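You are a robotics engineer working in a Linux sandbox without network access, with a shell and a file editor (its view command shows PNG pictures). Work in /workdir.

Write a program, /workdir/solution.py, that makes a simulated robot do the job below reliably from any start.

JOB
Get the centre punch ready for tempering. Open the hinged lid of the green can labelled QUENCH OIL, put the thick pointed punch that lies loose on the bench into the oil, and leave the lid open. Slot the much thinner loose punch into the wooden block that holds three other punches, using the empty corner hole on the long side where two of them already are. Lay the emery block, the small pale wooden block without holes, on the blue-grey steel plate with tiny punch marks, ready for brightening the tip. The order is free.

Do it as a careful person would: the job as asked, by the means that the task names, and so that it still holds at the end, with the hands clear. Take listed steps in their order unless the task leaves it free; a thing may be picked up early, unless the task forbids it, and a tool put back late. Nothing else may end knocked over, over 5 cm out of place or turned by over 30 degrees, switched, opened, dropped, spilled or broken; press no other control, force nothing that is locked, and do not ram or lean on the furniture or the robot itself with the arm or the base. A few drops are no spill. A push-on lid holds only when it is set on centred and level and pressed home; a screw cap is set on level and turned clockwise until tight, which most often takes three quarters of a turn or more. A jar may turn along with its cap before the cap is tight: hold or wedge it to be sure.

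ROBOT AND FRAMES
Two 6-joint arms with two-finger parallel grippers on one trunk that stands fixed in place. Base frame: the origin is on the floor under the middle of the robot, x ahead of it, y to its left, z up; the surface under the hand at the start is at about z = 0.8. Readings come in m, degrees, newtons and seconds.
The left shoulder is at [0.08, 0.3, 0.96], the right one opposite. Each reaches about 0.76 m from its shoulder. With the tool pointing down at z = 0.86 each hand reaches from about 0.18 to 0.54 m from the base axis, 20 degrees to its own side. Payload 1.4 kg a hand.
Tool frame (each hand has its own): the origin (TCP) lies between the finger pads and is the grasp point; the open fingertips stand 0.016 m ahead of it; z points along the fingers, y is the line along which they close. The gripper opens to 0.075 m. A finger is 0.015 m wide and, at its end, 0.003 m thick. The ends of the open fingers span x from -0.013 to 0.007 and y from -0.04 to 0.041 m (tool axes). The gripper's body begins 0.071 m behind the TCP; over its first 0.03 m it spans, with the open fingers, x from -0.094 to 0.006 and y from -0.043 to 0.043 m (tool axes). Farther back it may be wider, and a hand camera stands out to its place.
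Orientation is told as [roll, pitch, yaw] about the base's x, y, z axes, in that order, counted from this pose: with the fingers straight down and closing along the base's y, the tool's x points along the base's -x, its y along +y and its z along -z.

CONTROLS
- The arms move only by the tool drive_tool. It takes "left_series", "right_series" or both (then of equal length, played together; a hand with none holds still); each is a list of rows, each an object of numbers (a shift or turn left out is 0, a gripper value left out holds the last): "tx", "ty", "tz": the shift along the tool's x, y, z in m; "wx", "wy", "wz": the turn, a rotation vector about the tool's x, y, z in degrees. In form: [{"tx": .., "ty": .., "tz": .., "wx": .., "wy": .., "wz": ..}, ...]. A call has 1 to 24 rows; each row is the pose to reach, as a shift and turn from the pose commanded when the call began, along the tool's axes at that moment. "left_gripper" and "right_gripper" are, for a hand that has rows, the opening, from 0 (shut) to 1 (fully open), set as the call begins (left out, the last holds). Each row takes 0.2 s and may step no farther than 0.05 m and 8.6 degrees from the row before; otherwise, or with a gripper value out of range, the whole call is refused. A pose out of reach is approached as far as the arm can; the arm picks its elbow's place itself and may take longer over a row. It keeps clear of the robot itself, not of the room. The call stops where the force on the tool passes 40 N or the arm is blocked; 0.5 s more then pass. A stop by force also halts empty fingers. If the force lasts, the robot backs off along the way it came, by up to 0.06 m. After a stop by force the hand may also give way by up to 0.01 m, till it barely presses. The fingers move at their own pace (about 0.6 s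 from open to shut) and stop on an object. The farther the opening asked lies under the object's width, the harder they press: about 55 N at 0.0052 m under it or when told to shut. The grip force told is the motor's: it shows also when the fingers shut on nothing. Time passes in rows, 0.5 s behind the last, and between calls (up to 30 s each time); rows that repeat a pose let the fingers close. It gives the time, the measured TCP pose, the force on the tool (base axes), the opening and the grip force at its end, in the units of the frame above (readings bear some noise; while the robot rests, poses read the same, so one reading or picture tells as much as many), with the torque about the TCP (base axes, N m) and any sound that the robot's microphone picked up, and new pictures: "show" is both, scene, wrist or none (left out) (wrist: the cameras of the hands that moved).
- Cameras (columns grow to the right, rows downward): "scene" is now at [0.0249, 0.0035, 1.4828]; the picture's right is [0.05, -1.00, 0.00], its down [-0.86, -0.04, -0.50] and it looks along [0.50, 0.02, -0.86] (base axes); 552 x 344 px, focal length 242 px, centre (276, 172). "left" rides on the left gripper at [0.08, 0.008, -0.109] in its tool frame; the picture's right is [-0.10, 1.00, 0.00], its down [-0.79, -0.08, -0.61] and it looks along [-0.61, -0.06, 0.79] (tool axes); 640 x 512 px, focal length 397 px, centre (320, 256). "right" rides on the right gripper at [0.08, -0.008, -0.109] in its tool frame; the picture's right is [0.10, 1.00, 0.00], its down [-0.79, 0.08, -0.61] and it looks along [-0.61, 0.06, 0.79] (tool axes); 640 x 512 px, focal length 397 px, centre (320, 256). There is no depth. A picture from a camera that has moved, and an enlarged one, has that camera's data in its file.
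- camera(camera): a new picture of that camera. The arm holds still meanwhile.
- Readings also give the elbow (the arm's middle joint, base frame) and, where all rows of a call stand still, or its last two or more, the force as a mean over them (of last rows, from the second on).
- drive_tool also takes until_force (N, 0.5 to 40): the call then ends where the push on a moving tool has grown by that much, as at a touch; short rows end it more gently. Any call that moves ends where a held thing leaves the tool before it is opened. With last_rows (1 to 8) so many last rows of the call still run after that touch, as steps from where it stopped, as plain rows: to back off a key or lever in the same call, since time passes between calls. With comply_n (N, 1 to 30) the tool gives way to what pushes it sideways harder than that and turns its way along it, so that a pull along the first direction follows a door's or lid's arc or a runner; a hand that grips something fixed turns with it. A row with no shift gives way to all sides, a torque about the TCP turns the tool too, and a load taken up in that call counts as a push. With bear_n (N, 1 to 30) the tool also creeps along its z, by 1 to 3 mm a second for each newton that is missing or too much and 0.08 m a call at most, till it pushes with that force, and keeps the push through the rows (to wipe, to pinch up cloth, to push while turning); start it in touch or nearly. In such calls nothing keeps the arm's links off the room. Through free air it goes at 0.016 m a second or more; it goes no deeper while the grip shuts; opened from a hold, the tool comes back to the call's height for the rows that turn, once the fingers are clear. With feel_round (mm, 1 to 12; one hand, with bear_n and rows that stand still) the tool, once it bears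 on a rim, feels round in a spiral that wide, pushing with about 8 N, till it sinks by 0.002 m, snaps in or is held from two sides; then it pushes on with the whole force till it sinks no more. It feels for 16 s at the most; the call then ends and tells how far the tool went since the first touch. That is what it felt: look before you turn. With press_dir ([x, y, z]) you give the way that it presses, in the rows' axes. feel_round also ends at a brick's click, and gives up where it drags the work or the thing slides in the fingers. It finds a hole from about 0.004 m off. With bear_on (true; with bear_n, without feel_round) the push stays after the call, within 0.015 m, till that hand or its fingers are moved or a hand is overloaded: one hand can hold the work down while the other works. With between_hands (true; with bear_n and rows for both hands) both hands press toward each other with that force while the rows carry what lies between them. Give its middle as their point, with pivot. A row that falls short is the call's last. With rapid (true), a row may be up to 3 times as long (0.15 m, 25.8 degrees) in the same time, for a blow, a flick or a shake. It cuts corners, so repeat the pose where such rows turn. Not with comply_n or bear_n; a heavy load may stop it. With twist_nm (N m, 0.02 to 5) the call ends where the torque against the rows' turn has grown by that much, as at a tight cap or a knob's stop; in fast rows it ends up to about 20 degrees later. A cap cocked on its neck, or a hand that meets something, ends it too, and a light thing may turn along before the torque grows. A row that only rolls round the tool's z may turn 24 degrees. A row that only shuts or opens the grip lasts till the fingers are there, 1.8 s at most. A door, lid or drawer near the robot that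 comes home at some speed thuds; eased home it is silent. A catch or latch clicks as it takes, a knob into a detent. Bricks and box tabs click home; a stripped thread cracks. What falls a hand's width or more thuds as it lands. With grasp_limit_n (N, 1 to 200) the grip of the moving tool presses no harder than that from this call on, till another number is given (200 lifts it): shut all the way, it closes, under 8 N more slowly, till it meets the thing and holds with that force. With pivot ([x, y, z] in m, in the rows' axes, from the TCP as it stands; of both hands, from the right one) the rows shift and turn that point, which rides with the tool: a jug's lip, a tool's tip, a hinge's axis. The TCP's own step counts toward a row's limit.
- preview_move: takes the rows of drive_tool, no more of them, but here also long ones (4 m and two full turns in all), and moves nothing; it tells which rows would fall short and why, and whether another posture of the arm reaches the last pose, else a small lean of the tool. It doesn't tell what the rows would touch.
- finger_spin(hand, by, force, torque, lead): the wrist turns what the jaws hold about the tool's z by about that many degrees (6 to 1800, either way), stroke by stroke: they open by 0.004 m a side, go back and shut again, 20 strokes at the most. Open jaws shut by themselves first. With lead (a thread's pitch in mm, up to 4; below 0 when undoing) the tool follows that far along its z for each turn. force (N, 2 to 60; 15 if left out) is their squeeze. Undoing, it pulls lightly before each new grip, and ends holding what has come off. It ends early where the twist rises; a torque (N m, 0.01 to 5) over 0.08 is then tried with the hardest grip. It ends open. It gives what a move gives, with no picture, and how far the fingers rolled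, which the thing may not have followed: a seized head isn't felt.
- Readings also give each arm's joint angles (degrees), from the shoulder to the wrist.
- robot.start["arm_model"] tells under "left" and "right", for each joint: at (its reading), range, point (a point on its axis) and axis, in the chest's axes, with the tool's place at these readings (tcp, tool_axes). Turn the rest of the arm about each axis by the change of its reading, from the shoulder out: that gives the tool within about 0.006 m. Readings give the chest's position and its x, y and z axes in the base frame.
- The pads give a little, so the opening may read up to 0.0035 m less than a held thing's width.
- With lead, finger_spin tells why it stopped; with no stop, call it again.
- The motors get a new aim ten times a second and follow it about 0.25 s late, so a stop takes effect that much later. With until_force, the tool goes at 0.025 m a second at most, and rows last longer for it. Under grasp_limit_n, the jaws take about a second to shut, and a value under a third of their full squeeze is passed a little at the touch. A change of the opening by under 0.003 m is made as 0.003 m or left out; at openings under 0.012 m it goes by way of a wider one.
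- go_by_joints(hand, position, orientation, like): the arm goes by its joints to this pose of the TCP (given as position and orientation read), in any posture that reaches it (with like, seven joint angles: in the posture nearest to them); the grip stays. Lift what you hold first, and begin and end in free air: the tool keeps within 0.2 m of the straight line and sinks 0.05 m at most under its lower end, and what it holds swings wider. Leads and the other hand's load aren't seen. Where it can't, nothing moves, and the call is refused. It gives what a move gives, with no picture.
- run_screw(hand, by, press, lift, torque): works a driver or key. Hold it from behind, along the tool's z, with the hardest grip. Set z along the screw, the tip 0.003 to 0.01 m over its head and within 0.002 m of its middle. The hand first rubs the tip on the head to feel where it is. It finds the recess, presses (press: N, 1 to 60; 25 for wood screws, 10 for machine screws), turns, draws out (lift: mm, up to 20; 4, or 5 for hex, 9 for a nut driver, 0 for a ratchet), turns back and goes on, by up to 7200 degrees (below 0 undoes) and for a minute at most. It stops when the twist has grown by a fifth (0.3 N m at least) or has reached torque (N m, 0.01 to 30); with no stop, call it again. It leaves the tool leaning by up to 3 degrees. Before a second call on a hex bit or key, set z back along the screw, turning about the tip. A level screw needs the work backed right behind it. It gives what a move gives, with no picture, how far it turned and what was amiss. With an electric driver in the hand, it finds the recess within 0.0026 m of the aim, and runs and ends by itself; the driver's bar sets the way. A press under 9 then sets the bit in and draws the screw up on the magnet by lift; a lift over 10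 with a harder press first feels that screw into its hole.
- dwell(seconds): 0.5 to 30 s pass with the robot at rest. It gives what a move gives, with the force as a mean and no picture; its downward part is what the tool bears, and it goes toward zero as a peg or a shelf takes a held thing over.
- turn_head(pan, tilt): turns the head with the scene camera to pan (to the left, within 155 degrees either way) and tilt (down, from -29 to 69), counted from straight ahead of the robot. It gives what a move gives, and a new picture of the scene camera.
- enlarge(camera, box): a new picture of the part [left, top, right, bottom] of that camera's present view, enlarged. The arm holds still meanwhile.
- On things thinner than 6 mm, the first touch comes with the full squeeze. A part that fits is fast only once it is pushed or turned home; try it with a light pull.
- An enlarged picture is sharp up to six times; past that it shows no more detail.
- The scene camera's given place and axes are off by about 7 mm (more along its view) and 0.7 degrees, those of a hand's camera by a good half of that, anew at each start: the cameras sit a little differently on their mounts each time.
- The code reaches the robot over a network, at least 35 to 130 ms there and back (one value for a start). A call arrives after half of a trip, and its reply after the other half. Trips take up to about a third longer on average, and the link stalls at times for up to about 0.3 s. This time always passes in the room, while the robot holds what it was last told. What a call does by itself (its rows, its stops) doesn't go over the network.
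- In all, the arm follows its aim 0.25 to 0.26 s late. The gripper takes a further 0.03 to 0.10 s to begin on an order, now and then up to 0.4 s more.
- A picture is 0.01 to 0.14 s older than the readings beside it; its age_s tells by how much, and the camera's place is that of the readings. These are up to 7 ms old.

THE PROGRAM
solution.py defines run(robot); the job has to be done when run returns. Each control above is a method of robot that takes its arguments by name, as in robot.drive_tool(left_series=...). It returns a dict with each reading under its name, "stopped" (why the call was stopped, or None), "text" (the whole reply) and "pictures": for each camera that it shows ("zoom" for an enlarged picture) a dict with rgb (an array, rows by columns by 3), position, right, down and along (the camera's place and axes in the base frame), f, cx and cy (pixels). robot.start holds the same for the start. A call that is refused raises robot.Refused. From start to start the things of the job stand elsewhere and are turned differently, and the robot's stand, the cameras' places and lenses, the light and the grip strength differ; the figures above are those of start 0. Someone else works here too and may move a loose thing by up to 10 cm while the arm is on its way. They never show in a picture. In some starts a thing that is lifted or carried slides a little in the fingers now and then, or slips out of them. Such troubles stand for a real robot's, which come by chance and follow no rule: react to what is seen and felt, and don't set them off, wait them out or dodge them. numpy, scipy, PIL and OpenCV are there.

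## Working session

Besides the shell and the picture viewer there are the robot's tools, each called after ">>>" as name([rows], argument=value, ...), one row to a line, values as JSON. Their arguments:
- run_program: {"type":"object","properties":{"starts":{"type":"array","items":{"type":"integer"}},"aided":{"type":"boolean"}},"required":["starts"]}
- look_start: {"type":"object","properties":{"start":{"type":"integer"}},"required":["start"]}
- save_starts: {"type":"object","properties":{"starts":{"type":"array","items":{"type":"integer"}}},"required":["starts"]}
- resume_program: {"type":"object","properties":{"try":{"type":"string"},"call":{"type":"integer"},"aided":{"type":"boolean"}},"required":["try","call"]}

Start 0 reads:
time: 0.0
left_position: [0.3975, 0.303, 0.8859]
left_orientation: [0.4, -0.1, 0.0]
left_force: [0.7, 0.6, 0.0]
left_ft_torque: [0.03, 0.0, -0.01]
left_finger_gap: 0.075
left_grip_force: 0.0
left_joint angles: [-0.2, 26.7, 0.0, 93.2, 60.1, 90.4, -0.3]
left_elbow: [0.198, 0.3009, 1.1959]
right_position: [0.3977, -0.299, 0.8844]
right_orientation: [0.3, -0.3, 0.2]
right_force: [-0.2, 0.0, 0.6]
right_ft_torque: [-0.02, 0.01, 0.01]
right_finger_gap: 0.075
right_grip_force: 0.0
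right_joint angles: [0.0, 26.7, 0.0, 93.4, 59.7, 89.7, -0.1]
right_elbow: [0.1989, -0.2999, 1.196]
chest position: [0.0, 0.0, 0.9598]
chest axes: [[1.0, 0.0, 0.0], [0.0, 1.0, 0.0], [0.0, 0.0, 1.0]]
head pan, tilt: [2.8, 59.7]
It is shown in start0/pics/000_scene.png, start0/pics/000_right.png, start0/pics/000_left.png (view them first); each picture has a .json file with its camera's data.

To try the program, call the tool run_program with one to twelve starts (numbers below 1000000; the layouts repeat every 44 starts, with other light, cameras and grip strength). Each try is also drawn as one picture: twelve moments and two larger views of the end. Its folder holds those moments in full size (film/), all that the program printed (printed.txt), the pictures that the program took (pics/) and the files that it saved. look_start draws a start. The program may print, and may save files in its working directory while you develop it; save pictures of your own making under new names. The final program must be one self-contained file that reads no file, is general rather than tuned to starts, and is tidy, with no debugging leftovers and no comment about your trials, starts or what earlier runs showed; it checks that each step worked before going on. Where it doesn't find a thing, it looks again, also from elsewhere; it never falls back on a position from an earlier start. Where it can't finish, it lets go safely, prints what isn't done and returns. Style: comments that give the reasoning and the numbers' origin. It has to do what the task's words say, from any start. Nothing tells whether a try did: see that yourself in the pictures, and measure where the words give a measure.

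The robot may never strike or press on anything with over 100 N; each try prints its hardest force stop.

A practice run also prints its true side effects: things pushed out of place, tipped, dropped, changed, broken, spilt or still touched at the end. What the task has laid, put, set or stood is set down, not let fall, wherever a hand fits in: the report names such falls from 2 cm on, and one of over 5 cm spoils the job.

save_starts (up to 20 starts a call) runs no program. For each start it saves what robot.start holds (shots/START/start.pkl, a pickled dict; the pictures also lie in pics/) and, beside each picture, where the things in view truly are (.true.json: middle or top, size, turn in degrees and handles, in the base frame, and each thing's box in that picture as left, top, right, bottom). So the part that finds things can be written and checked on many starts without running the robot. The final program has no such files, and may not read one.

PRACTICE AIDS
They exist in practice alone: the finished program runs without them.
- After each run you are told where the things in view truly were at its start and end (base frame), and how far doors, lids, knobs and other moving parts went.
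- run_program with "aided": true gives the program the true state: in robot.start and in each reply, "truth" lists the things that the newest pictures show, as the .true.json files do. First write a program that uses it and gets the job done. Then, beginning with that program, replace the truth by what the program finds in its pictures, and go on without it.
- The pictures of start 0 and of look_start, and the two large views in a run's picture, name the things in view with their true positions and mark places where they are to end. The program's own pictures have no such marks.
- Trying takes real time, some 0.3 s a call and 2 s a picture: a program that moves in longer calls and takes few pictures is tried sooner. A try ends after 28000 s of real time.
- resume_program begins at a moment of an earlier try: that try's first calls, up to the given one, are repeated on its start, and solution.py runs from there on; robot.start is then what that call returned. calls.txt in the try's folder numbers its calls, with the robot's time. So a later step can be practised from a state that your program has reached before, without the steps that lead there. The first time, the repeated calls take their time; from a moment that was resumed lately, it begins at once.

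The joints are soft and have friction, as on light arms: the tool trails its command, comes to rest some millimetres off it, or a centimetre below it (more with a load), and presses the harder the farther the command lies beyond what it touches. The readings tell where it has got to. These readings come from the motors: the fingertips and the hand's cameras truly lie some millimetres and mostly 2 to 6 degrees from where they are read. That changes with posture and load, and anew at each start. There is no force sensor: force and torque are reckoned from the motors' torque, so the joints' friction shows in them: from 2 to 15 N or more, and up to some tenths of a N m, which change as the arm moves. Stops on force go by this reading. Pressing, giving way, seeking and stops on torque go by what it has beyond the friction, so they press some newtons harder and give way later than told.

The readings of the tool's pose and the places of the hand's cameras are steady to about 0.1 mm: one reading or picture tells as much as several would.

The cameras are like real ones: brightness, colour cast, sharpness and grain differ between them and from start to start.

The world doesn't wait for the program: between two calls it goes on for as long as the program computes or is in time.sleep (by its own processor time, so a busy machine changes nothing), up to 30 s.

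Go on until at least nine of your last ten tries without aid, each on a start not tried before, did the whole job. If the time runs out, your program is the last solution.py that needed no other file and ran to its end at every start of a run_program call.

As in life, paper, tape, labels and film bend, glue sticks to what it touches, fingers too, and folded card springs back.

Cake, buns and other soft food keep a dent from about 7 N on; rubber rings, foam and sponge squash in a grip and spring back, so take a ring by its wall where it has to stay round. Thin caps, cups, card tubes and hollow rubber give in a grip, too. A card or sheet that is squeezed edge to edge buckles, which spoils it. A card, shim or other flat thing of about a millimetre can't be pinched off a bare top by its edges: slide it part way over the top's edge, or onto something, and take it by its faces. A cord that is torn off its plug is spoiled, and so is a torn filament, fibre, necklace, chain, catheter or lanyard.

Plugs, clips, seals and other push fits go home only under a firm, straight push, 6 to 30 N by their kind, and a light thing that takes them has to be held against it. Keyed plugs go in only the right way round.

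```bash
cd /workdir; ls -laR . | head -50; cat start0/pics/*.json; nproc; free -g; python3 -c "import cv2, scipy, numpy; print(cv2.__version__, scipy.__version__, numpy.__version__)"
```

```text
.:
total 16
drwxr-xr-x  4 agent agent 4096 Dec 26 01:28 .
drwxr-xr-x 22 root  root  4096 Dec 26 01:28 ..
drwxr-xr-x  2 agent agent 4096 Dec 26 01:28 pics
drwxr-xr-x  3 agent agent 4096 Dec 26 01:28 start0

./pics:
total 8
drwxr-xr-x 2 agent agent 4096 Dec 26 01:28 .
drwxr-xr-x 4 agent agent 4096 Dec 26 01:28 ..

./start0:
total 12
drwxr-xr-x 3 agent agent 4096 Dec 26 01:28 .
drwxr-xr-x 4 agent agent 4096 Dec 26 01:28 ..
drwxr-xr-x 2 agent agent 4096 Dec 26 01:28 pics

./start0/pics:
total 1124
drwxr-xr-x 2 agent agent   4096 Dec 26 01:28 .
drwxr-xr-x 3 agent agent   4096 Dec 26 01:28 ..
-rw-r--r-- 1 agent agent    199 Jan  1  1970 000_left.json
-rw-r--r-- 1 agent agent 444057 Jan  1  1970 000_left.png
-rw-r--r-- 1 agent agent    197 Jan  1  1970 000_right.json
-rw-r--r-- 1 agent agent 337754 Jan  1  1970 000_right.png
-rw-r--r-- 1 agent agent    198 Jan  1  1970 000_scene.json
-rw-r--r-- 1 agent agent 344024 Jan  1  1970 000_scene.png
{"position": [0.3169, 0.3095, 0.9949], "right": [0.0969, 0.9952, 0.0075], "down": [0.7852, -0.0811, 0.6139], "along": [0.6116, -0.0537, -0.7893], "f": 397.4, "cx": 320.0, "cy": 256.0, "age_s": 0.022}{"position": [0.3178, -0.3068, 0.9933], "right": [-0.1016, 0.9948, 0.005], "down": [0.7834, 0.077, 0.6167], "along": [0.6131, 0.0666, -0.7871], "f": 397.4, "cx": 320.0, "cy": 256.0, "age_s": 0.044}{"position": [0.0249, 0.0035, 1.4828], "right": [0.0494, -0.9988, 0.0], "down": [-0.8627, -0.0427, -0.5039], "along": [0.5033, 0.0249, -0.8637], "f": 241.7, "cx": 276.0, "cy": 172.0, "age_s": 0.034}2
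               total        used        free      shared  buff/cache   available
Mem:               3           0           3           0           0           3
Swap:              0           0           0
4.12.0 1.16.1 2.3.5
```

View /workdir/start0/pics/000_scene.png

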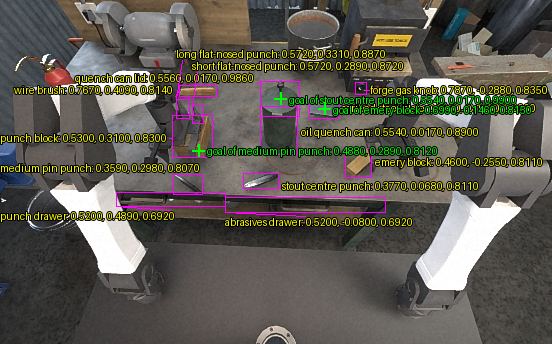

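View /workdir/start0/pics/000_left.png

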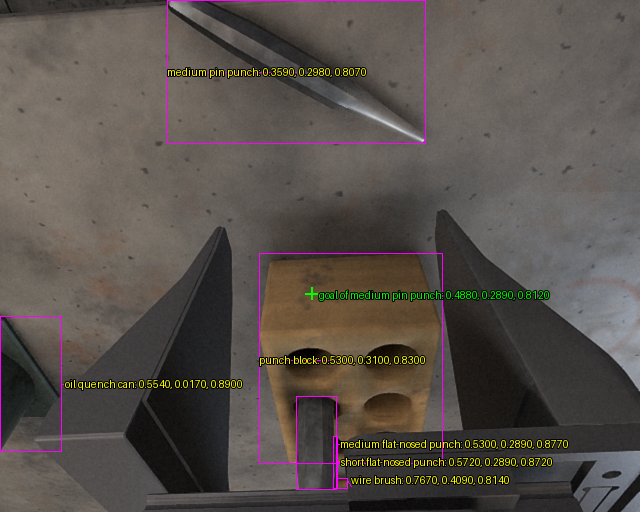

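View /workdir/start0/pics/000_right.png

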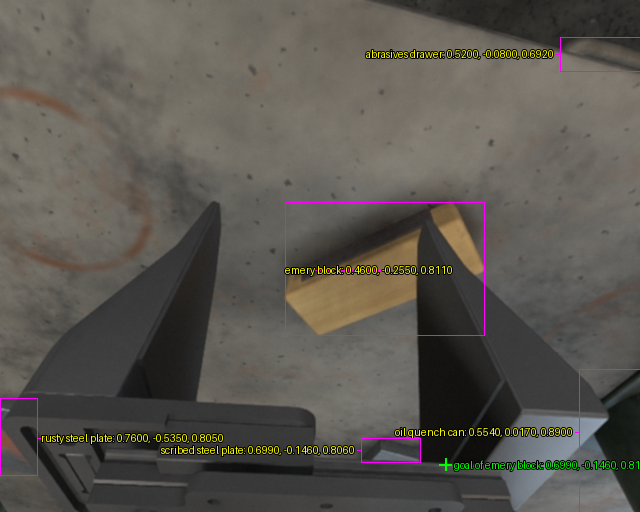

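>>> save_starts(starts=[0,1,2,3,4,5,6,7,8,9,10,11,12,13,14,15,16,17,18,19])

```text
shots/0: start.pkl, pics/000_scene.true.json, pics/000_right.true.json, pics/000_left.true.json
shots/1: start.pkl, pics/000_scene.true.json, pics/000_right.true.json, pics/000_left.true.json
shots/2: start.pkl, pics/000_scene.true.json, pics/000_right.true.json, pics/000_left.true.json
shots/3: start.pkl, pics/000_scene.true.json, pics/000_right.true.json, pics/000_left.true.json
shots/4: start.pkl, pics/000_scene.true.json, pics/000_right.true.json, pics/000_left.true.json
shots/5: start.pkl, pics/000_scene.true.json, pics/000_right.true.json, pics/000_left.true.json
shots/6: start.pkl, pics/000_scene.true.json, pics/000_right.true.json, pics/000_left.true.json
shots/7: start.pkl, pics/000_scene.true.json, pics/000_right.true.json, pics/000_left.true.json
shots/8: start.pkl, pics/000_scene.true.json, pics/000_right.true.json, pics/000_left.true.json
shots/9: start.pkl, pics/000_scene.true.json, pics/000_right.true.json, pics/000_left.true.json
shots/10: start.pkl, pics/000_scene.true.json, pics/000_right.true.json, pics/000_left.true.json
shots/11: start.pkl, pics/000_scene.true.json, pics/000_right.true.json, pics/000_left.true.json
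shots/12: start.pkl, pics/000_scene.true.json, pics/000_right.true.json, pics/000_left.true.json
shots/13: start.pkl, pics/000_scene.true.json, pics/000_right.true.json, pics/000_left.true.json
shots/14: start.pkl, pics/000_scene.true.json, pics/000_right.true.json, pics/000_left.true.json
shots/15: start.pkl, pics/000_scene.true.json, pics/000_right.true.json, pics/000_left.true.json
shots/16: start.pkl, pics/000_scene.true.json, pics/000_right.true.json, pics/000_left.true.json
shots/17: start.pkl, pics/000_scene.true.json, pics/000_right.true.json, pics/000_left.true.json
shots/18: start.pkl, pics/000_scene.true.json, pics/000_right.true.json, pics/000_left.true.json
shots/19: start.pkl, pics/000_scene.true.json, pics/000_right.true.json, pics/000_left.true.json
```

>>> look_start(start=1)

```text
time: 0.0
left_position: [0.3939, 0.3024, 0.8934]
left_orientation: [0.0, 0.8, 0.1]
left_force: [0.5, 0.0, -0.7]
left_ft_torque: [0.0, 0.04, -0.01]
left_finger_gap: 0.075
left_grip_force: 0.0
left_joint angles: [-0.3, 26.3, 0.0, 92.0, 62.5, 90.0, -0.3]
left_elbow: [0.1972, 0.3011, 1.1969]
right_position: [0.3982, -0.299, 0.8844]
right_orientation: [0.3, -0.2, 0.2]
right_force: [0.5, -0.3, 0.2]
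right_ft_torque: [-0.03, -0.03, -0.02]
right_finger_gap: 0.075
right_grip_force: 0.0
right_joint angles: [0.0, 26.8, 0.0, 93.3, 59.7, 89.7, -0.3]
right_elbow: [0.199, -0.2998, 1.1959]
chest position: [0.0, -0.0, 0.9599]
chest axes: [[1.0, 0.0, 0.0], [0.0, 1.0, 0.0], [0.0, 0.0, 1.0]]
head pan, tilt: [-8.6, 42.2]
pictures: runs/002_start1/pics/000_scene.png, runs/002_start1/pics/000_right.png, runs/002_start1/pics/000_left.png
```

```bash
cd /workdir; cat shots/0/pics/000_scene.true.json; echo; python3 -c "
import pickle
d=pickle.load(open('shots/0/start.pkl','rb'))
for k,v in d.items():
    if k=='pictures':
        for c,p in v.items(): print(c,{a:(b if a!='rgb' else b.shape) for a,b in p.items()})
    else: print(k,repr(v))
"; ls shots/0/pics
```

```text
{"time_s": 0.0, "things": [{"name": "quench can lid", "centre": [0.556, 0.017, 0.986], "handles": [[0.584, 0.015, 1.01]], "moves": "turns", "axis": [-0.06, -1.0, 0.0], "pivot": [0.495, 0.021, 0.984], "now": -0.0, "shut_open": [0.0, 105.0], "box": [260, 81, 299, 116]}, {"name": "stout centre punch", "centre": [0.377, 0.068, 0.811], "size": [0.116, 0.022, 0.022], "yaw": 115.0, "tilt": 0, "foot_top_z": [0.8, 0.822], "box": [243, 173, 278, 188]}, {"name": "oil quench can", "centre": [0.554, 0.017, 0.89], "size": [0.12, 0.12, 0.18], "yaw": 86.0, "tilt": 0, "foot_top_z": [0.8, 0.98], "box": [260, 106, 297, 154]}, {"name": "medium pin punch", "centre": [0.359, 0.298, 0.807], "size": [0.12, 0.014, 0.014], "yaw": 58.0, "tilt": 0, "foot_top_z": [0.8, 0.814], "box": [173, 174, 202, 194]}, {"name": "second punch block hole", "top": [0.488, 0.289, 0.812], "size": [0.028, 0.028], "yaw": -90.0}, {"name": "emery block", "centre": [0.46, -0.255, 0.811], "size": [0.11, 0.042, 0.023], "yaw": 135.0, "tilt": 0, "foot_top_z": [0.8, 0.823],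 "box": [345, 148, 371, 177]}, {"name": "scribed steel plate", "centre": [0.699, -0.146, 0.806], "size": [0.1, 0.07, 0.012], "yaw": 81.0, "tilt": 0, "foot_top_z": [0.8, 0.812], "box": [309, 99, 338, 118]}, {"name": "medium flat-nosed punch", "centre": [0.53, 0.289, 0.877], "size": [0.13, 0.02, 0.02], "yaw": -7.0, "tilt": 90, "foot_top_z": [0.812, 0.942]}, {"name": "punch block", "centre": [0.53, 0.31, 0.83], "size": [0.09, 0.135, 0.06], "yaw": -90.0, "tilt": 0, "foot_top_z": [0.8, 0.86], "box": [172, 115, 212, 157]}, {"name": "short flat-nosed punch", "centre": [0.572, 0.289, 0.872], "size": [0.12, 0.019, 0.019], "yaw": -18.0, "tilt": 90, "foot_top_z": [0.812, 0.932], "box": [192, 105, 203, 123]}, {"name": "long flat-nosed punch", "centre": [0.572, 0.331, 0.887], "size": [0.15, 0.022, 0.022], "yaw": -17.0, "tilt": 90, "foot_top_z": [0.812, 0.962], "box": [176, 99, 189, 118]}, {"name": "punch drawer", "centre": [0.52, 0.489, 0.692], "handles": [[0.33, 0.49, 0.7]], "moves": "slides", "axis": [-1.0, 0.0, 0.0], "now": 0.0, "shut_open": [0.0, 0.33], "box": [116, 192, 225, 206]}, {"name": "abrasives drawer", "centre": [0.52, -0.08, 0.692], "handles": [[0.33, -0.079, 0.7]], "moves": "slides", "axis": [-1.0, 0.0, 0.0], "now": 0.0, "shut_open": [0.0, 0.33], "box": [225, 197, 385, 212]}, {"name": "wire brush", "centre": [0.767, 0.409, 0.814], "size": [0.266, 0.03, 0.04], "yaw": -86.0, "tilt": 83, "foot_top_z": [0.797, 0.832], "handles": [[0.749, 0.484, 0.816]], "box": [179, 85, 216, 96]}, {"name": "forge gas knob", "centre": [0.787, -0.288, 0.835], "handles": [[0.778, -0.288, 0.835]], "moves": "turns", "axis": [1.0, 0.0, 0.0], "pivot": [0.796, -0.288, 0.835], "now": 0.0, "shut_open": [0.0, 160.0], "box": [355, 82, 366, 94]}, {"name": "rusty steel plate", "centre": [0.76, -0.535, 0.805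], "size": [0.13, 0.08, 0.01], "yaw": -2.0, "tilt": 0, "foot_top_z": [0.8, 0.81]}]}
stopped None
text 'time: 0.0\nleft_position: [0.3975, 0.303, 0.8859]\nleft_orientation: [0.4, -0.1, 0.0]\nleft_force: [0.7, 0.6, 0.0]\nleft_ft_torque: [0.03, 0.0, -0.01]\nleft_finger_gap: 0.075\nleft_grip_force: 0.0\nleft_joint angles: [-0.2, 26.7, 0.0, 93.2, 60.1, 90.4, -0.3]\nleft_elbow: [0.198, 0.3009, 1.1959]\nright_position: [0.3977, -0.299, 0.8844]\nright_orientation: [0.3, -0.3, 0.2]\nright_force: [-0.2, 0.0, 0.6]\nright_ft_torque: [-0.02, 0.01, 0.01]\nright_finger_gap: 0.075\nright_grip_force: 0.0\nright_joint angles: [0.0, 26.7, 0.0, 93.4, 59.7, 89.7, -0.1]\nright_elbow: [0.1989, -0.2999, 1.196]\nchest position: [0.0, 0.0, 0.9598]\nchest axes: [[1.0, 0.0, 0.0], [0.0, 1.0, 0.0], [0.0, 0.0, 1.0]]\nhead pan, tilt: [2.8, 59.7]'
time 0.0
left_position [0.3975, 0.303, 0.8859]
left_orientation [0.4, -0.1, 0.0]
left_force [0.7, 0.6, 0.0]
left_ft_torque [0.03, 0.0, -0.01]
left_finger_gap 0.075
left_grip_force 0.0
left_joint angles [-0.2, 26.7, 0.0, 93.2, 60.1, 90.4, -0.3]
left_elbow [0.198, 0.3009, 1.1959]
right_position [0.3977, -0.299, 0.8844]
right_orientation [0.3, -0.3, 0.2]
right_force [-0.2, 0.0, 0.6]
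right_ft_torque [-0.02, 0.01, 0.01]
right_finger_gap 0.075
right_grip_force 0.0
right_joint angles [0.0, 26.7, 0.0, 93.4, 59.7, 89.7, -0.1]
right_elbow [0.1989, -0.2999, 1.196]
chest position [0.0, 0.0, 0.9598]
chest axes [[1.0, 0.0, 0.0], [0.0, 1.0, 0.0], [0.0, 0.0, 1.0]]
head pan, tilt [2.8, 59.7]
scene {'position': array([0.0249, 0.0035, 1.4828]), 'right': array([ 0.0494, -0.9988,  0.    ]), 'down': array([-0.8627, -0.0427, -0.5039]), 'along': array([ 0.5033,  0.0249, -0.8637]), 'f': 241.7, 'cx': 276.0, 'cy': 172.0, 'age_s': 0.034, 'rgb': (344, 552, 3)}
right {'position': array([ 0.3178, -0.3068,  0.9933]), 'right': array([-0.1016,  0.9948,  0.005 ]), 'down': array([0.7834, 0.077 , 0.6167]), 'along': array([ 0.6131,  0.0666, -0.7871]), 'f': 397.4, 'cx': 320.0, 'cy': 256.0, 'age_s': 0.044, 'rgb': (512, 640, 3)}
left {'position': array([0.3169, 0.3095, 0.9949]), 'right': array([0.0969, 0.9952, 0.0075]), 'down': array([ 0.7852, -0.0811,  0.6139]), 'along': array([ 0.6116, -0.0537, -0.7893]), 'f': 397.4, 'cx': 320.0, 'cy': 256.0, 'age_s': 0.022, 'rgb': (512, 640, 3)}
arm_model {'left': {'at': [-0.25, 26.65, 0.0, 93.16, 60.06, 90.44, -0.29], 'range': [[-148.0, 173.0], [-88.0, 118.0], [0.0, 0.0], [2.0, 175.0], [-88.0, 88.0], [2.0, 178.0], [-118.0, 118.0]], 'point': [[0.06, 0.3, -0.0409], [0.08, 0.3001, 0.0], [0.08, 0.3001, 0.0], [0.1984, 0.3006, 0.2359], [0.4408, 0.3016, 0.1662], [0.4805, 0.3018, 0.0923], [0.4411, 0.3019, 0.0569]], 'axis': [[0.0, 0.0, -1.0], [-0.0044, 1.0, 0.0], [0.0, 0.0, 0.0], [-0.0044, 1.0, 0.0], [-0.0044, 1.0, 0.0], [1.0, 0.0044, 0.0023], [-0.0023, -0.0077, 1.0]], 'slides': [False, False, False, False, False, False, False], 'tcp': [0.3974, 0.303, -0.0742], 'tool_axes': [[-1.0, 0.0008, -0.0022], [0.0008, 1.0, 0.0077], [0.0023, 0.0077, -1.0]]}, 'right': {'at':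 [0.03, 26.71, 0.0, 93.36, 59.68, 89.67, -0.14], 'range': [[-148.0, 173.0], [-88.0, 118.0], [0.0, 0.0], [2.0, 175.0], [-88.0, 88.0], [2.0, 178.0], [-118.0, 118.0]], 'point': [[0.06, -0.3, -0.0409], [0.08, -0.3, 0.0], [0.08, -0.3, 0.0], [0.1987, -0.2999, 0.2358], [0.4408, -0.2998, 0.165], [0.4806, -0.2998, 0.0912], [0.4412, -0.2996, 0.0557]], 'axis': [[0.0, 0.0, 1.0], [-0.0005, 1.0, 0.0], [0.0, 0.0, 0.0], [-0.0005, 1.0, 0.0], [-0.0005, 1.0, 0.0], [-1.0, -0.0005, -0.0044], [0.0044, 0.0057, -1.0]], 'slides': [False, False, False, False, False, False, False], 'tcp': [0.3978, -0.299, -0.0755], 'tool_axes': [[-1.0, -0.0029, -0.0045], [-0.0029, 1.0, 0.0057], [0.0044, 0.0057, -1.0]]}}
000_left.json
000_left.png
000_left.true.json
000_right.json
000_right.png
000_right.true.json
000_scene.json
000_scene.png
000_scene.true.json
```

View /workdir/runs/002_start1/pics/000_scene.png

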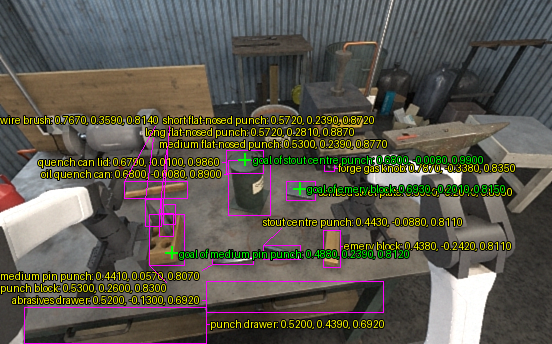

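>>> save_starts(starts=[20,21,22,23,24,25,26,27,28,29,30,31,32,33,34,35,36,37,38,39])

```text
shots/20: start.pkl, pics/000_scene.true.json, pics/000_right.true.json, pics/000_left.true.json
shots/21: start.pkl, pics/000_scene.true.json, pics/000_right.true.json, pics/000_left.true.json
shots/22: start.pkl, pics/000_scene.true.json, pics/000_right.true.json, pics/000_left.true.json
shots/23: start.pkl, pics/000_scene.true.json, pics/000_right.true.json, pics/000_left.true.json
shots/24: start.pkl, pics/000_scene.true.json, pics/000_right.true.json, pics/000_left.true.json
shots/25: start.pkl, pics/000_scene.true.json, pics/000_right.true.json, pics/000_left.true.json
shots/26: start.pkl, pics/000_scene.true.json, pics/000_right.true.json, pics/000_left.true.json
shots/27: start.pkl, pics/000_scene.true.json, pics/000_right.true.json, pics/000_left.true.json
shots/28: start.pkl, pics/000_scene.true.json, pics/000_right.true.json, pics/000_left.true.json
shots/29: start.pkl, pics/000_scene.true.json, pics/000_right.true.json, pics/000_left.true.json
shots/30: start.pkl, pics/000_scene.true.json, pics/000_right.true.json, pics/000_left.true.json
shots/31: start.pkl, pics/000_scene.true.json, pics/000_right.true.json, pics/000_left.true.json
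shots/32: start.pkl, pics/000_scene.true.json, pics/000_right.true.json, pics/000_left.true.json
shots/33: start.pkl, pics/000_scene.true.json, pics/000_right.true.json, pics/000_left.true.json
shots/34: start.pkl, pics/000_scene.true.json, pics/000_right.true.json, pics/000_left.true.json
shots/35: start.pkl, pics/000_scene.true.json, pics/000_right.true.json, pics/000_left.true.json
shots/36: start.pkl, pics/000_scene.true.json, pics/000_right.true.json, pics/000_left.true.json
shots/37: start.pkl, pics/000_scene.true.json, pics/000_right.true.json, pics/000_left.true.json
shots/38: start.pkl, pics/000_scene.true.json, pics/000_right.true.json, pics/000_left.true.json
shots/39: start.pkl, pics/000_scene.true.json, pics/000_right.true.json, pics/000_left.true.json
```

>>> save_starts(starts=[40,41,42,43])

```text
shots/40: start.pkl, pics/000_scene.true.json, pics/000_right.true.json, pics/000_left.true.json
shots/41: start.pkl, pics/000_scene.true.json, pics/000_right.true.json, pics/000_left.true.json
shots/42: start.pkl, pics/000_scene.true.json, pics/000_right.true.json, pics/000_left.true.json
shots/43: start.pkl, pics/000_scene.true.json, pics/000_right.true.json, pics/000_left.true.json
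```

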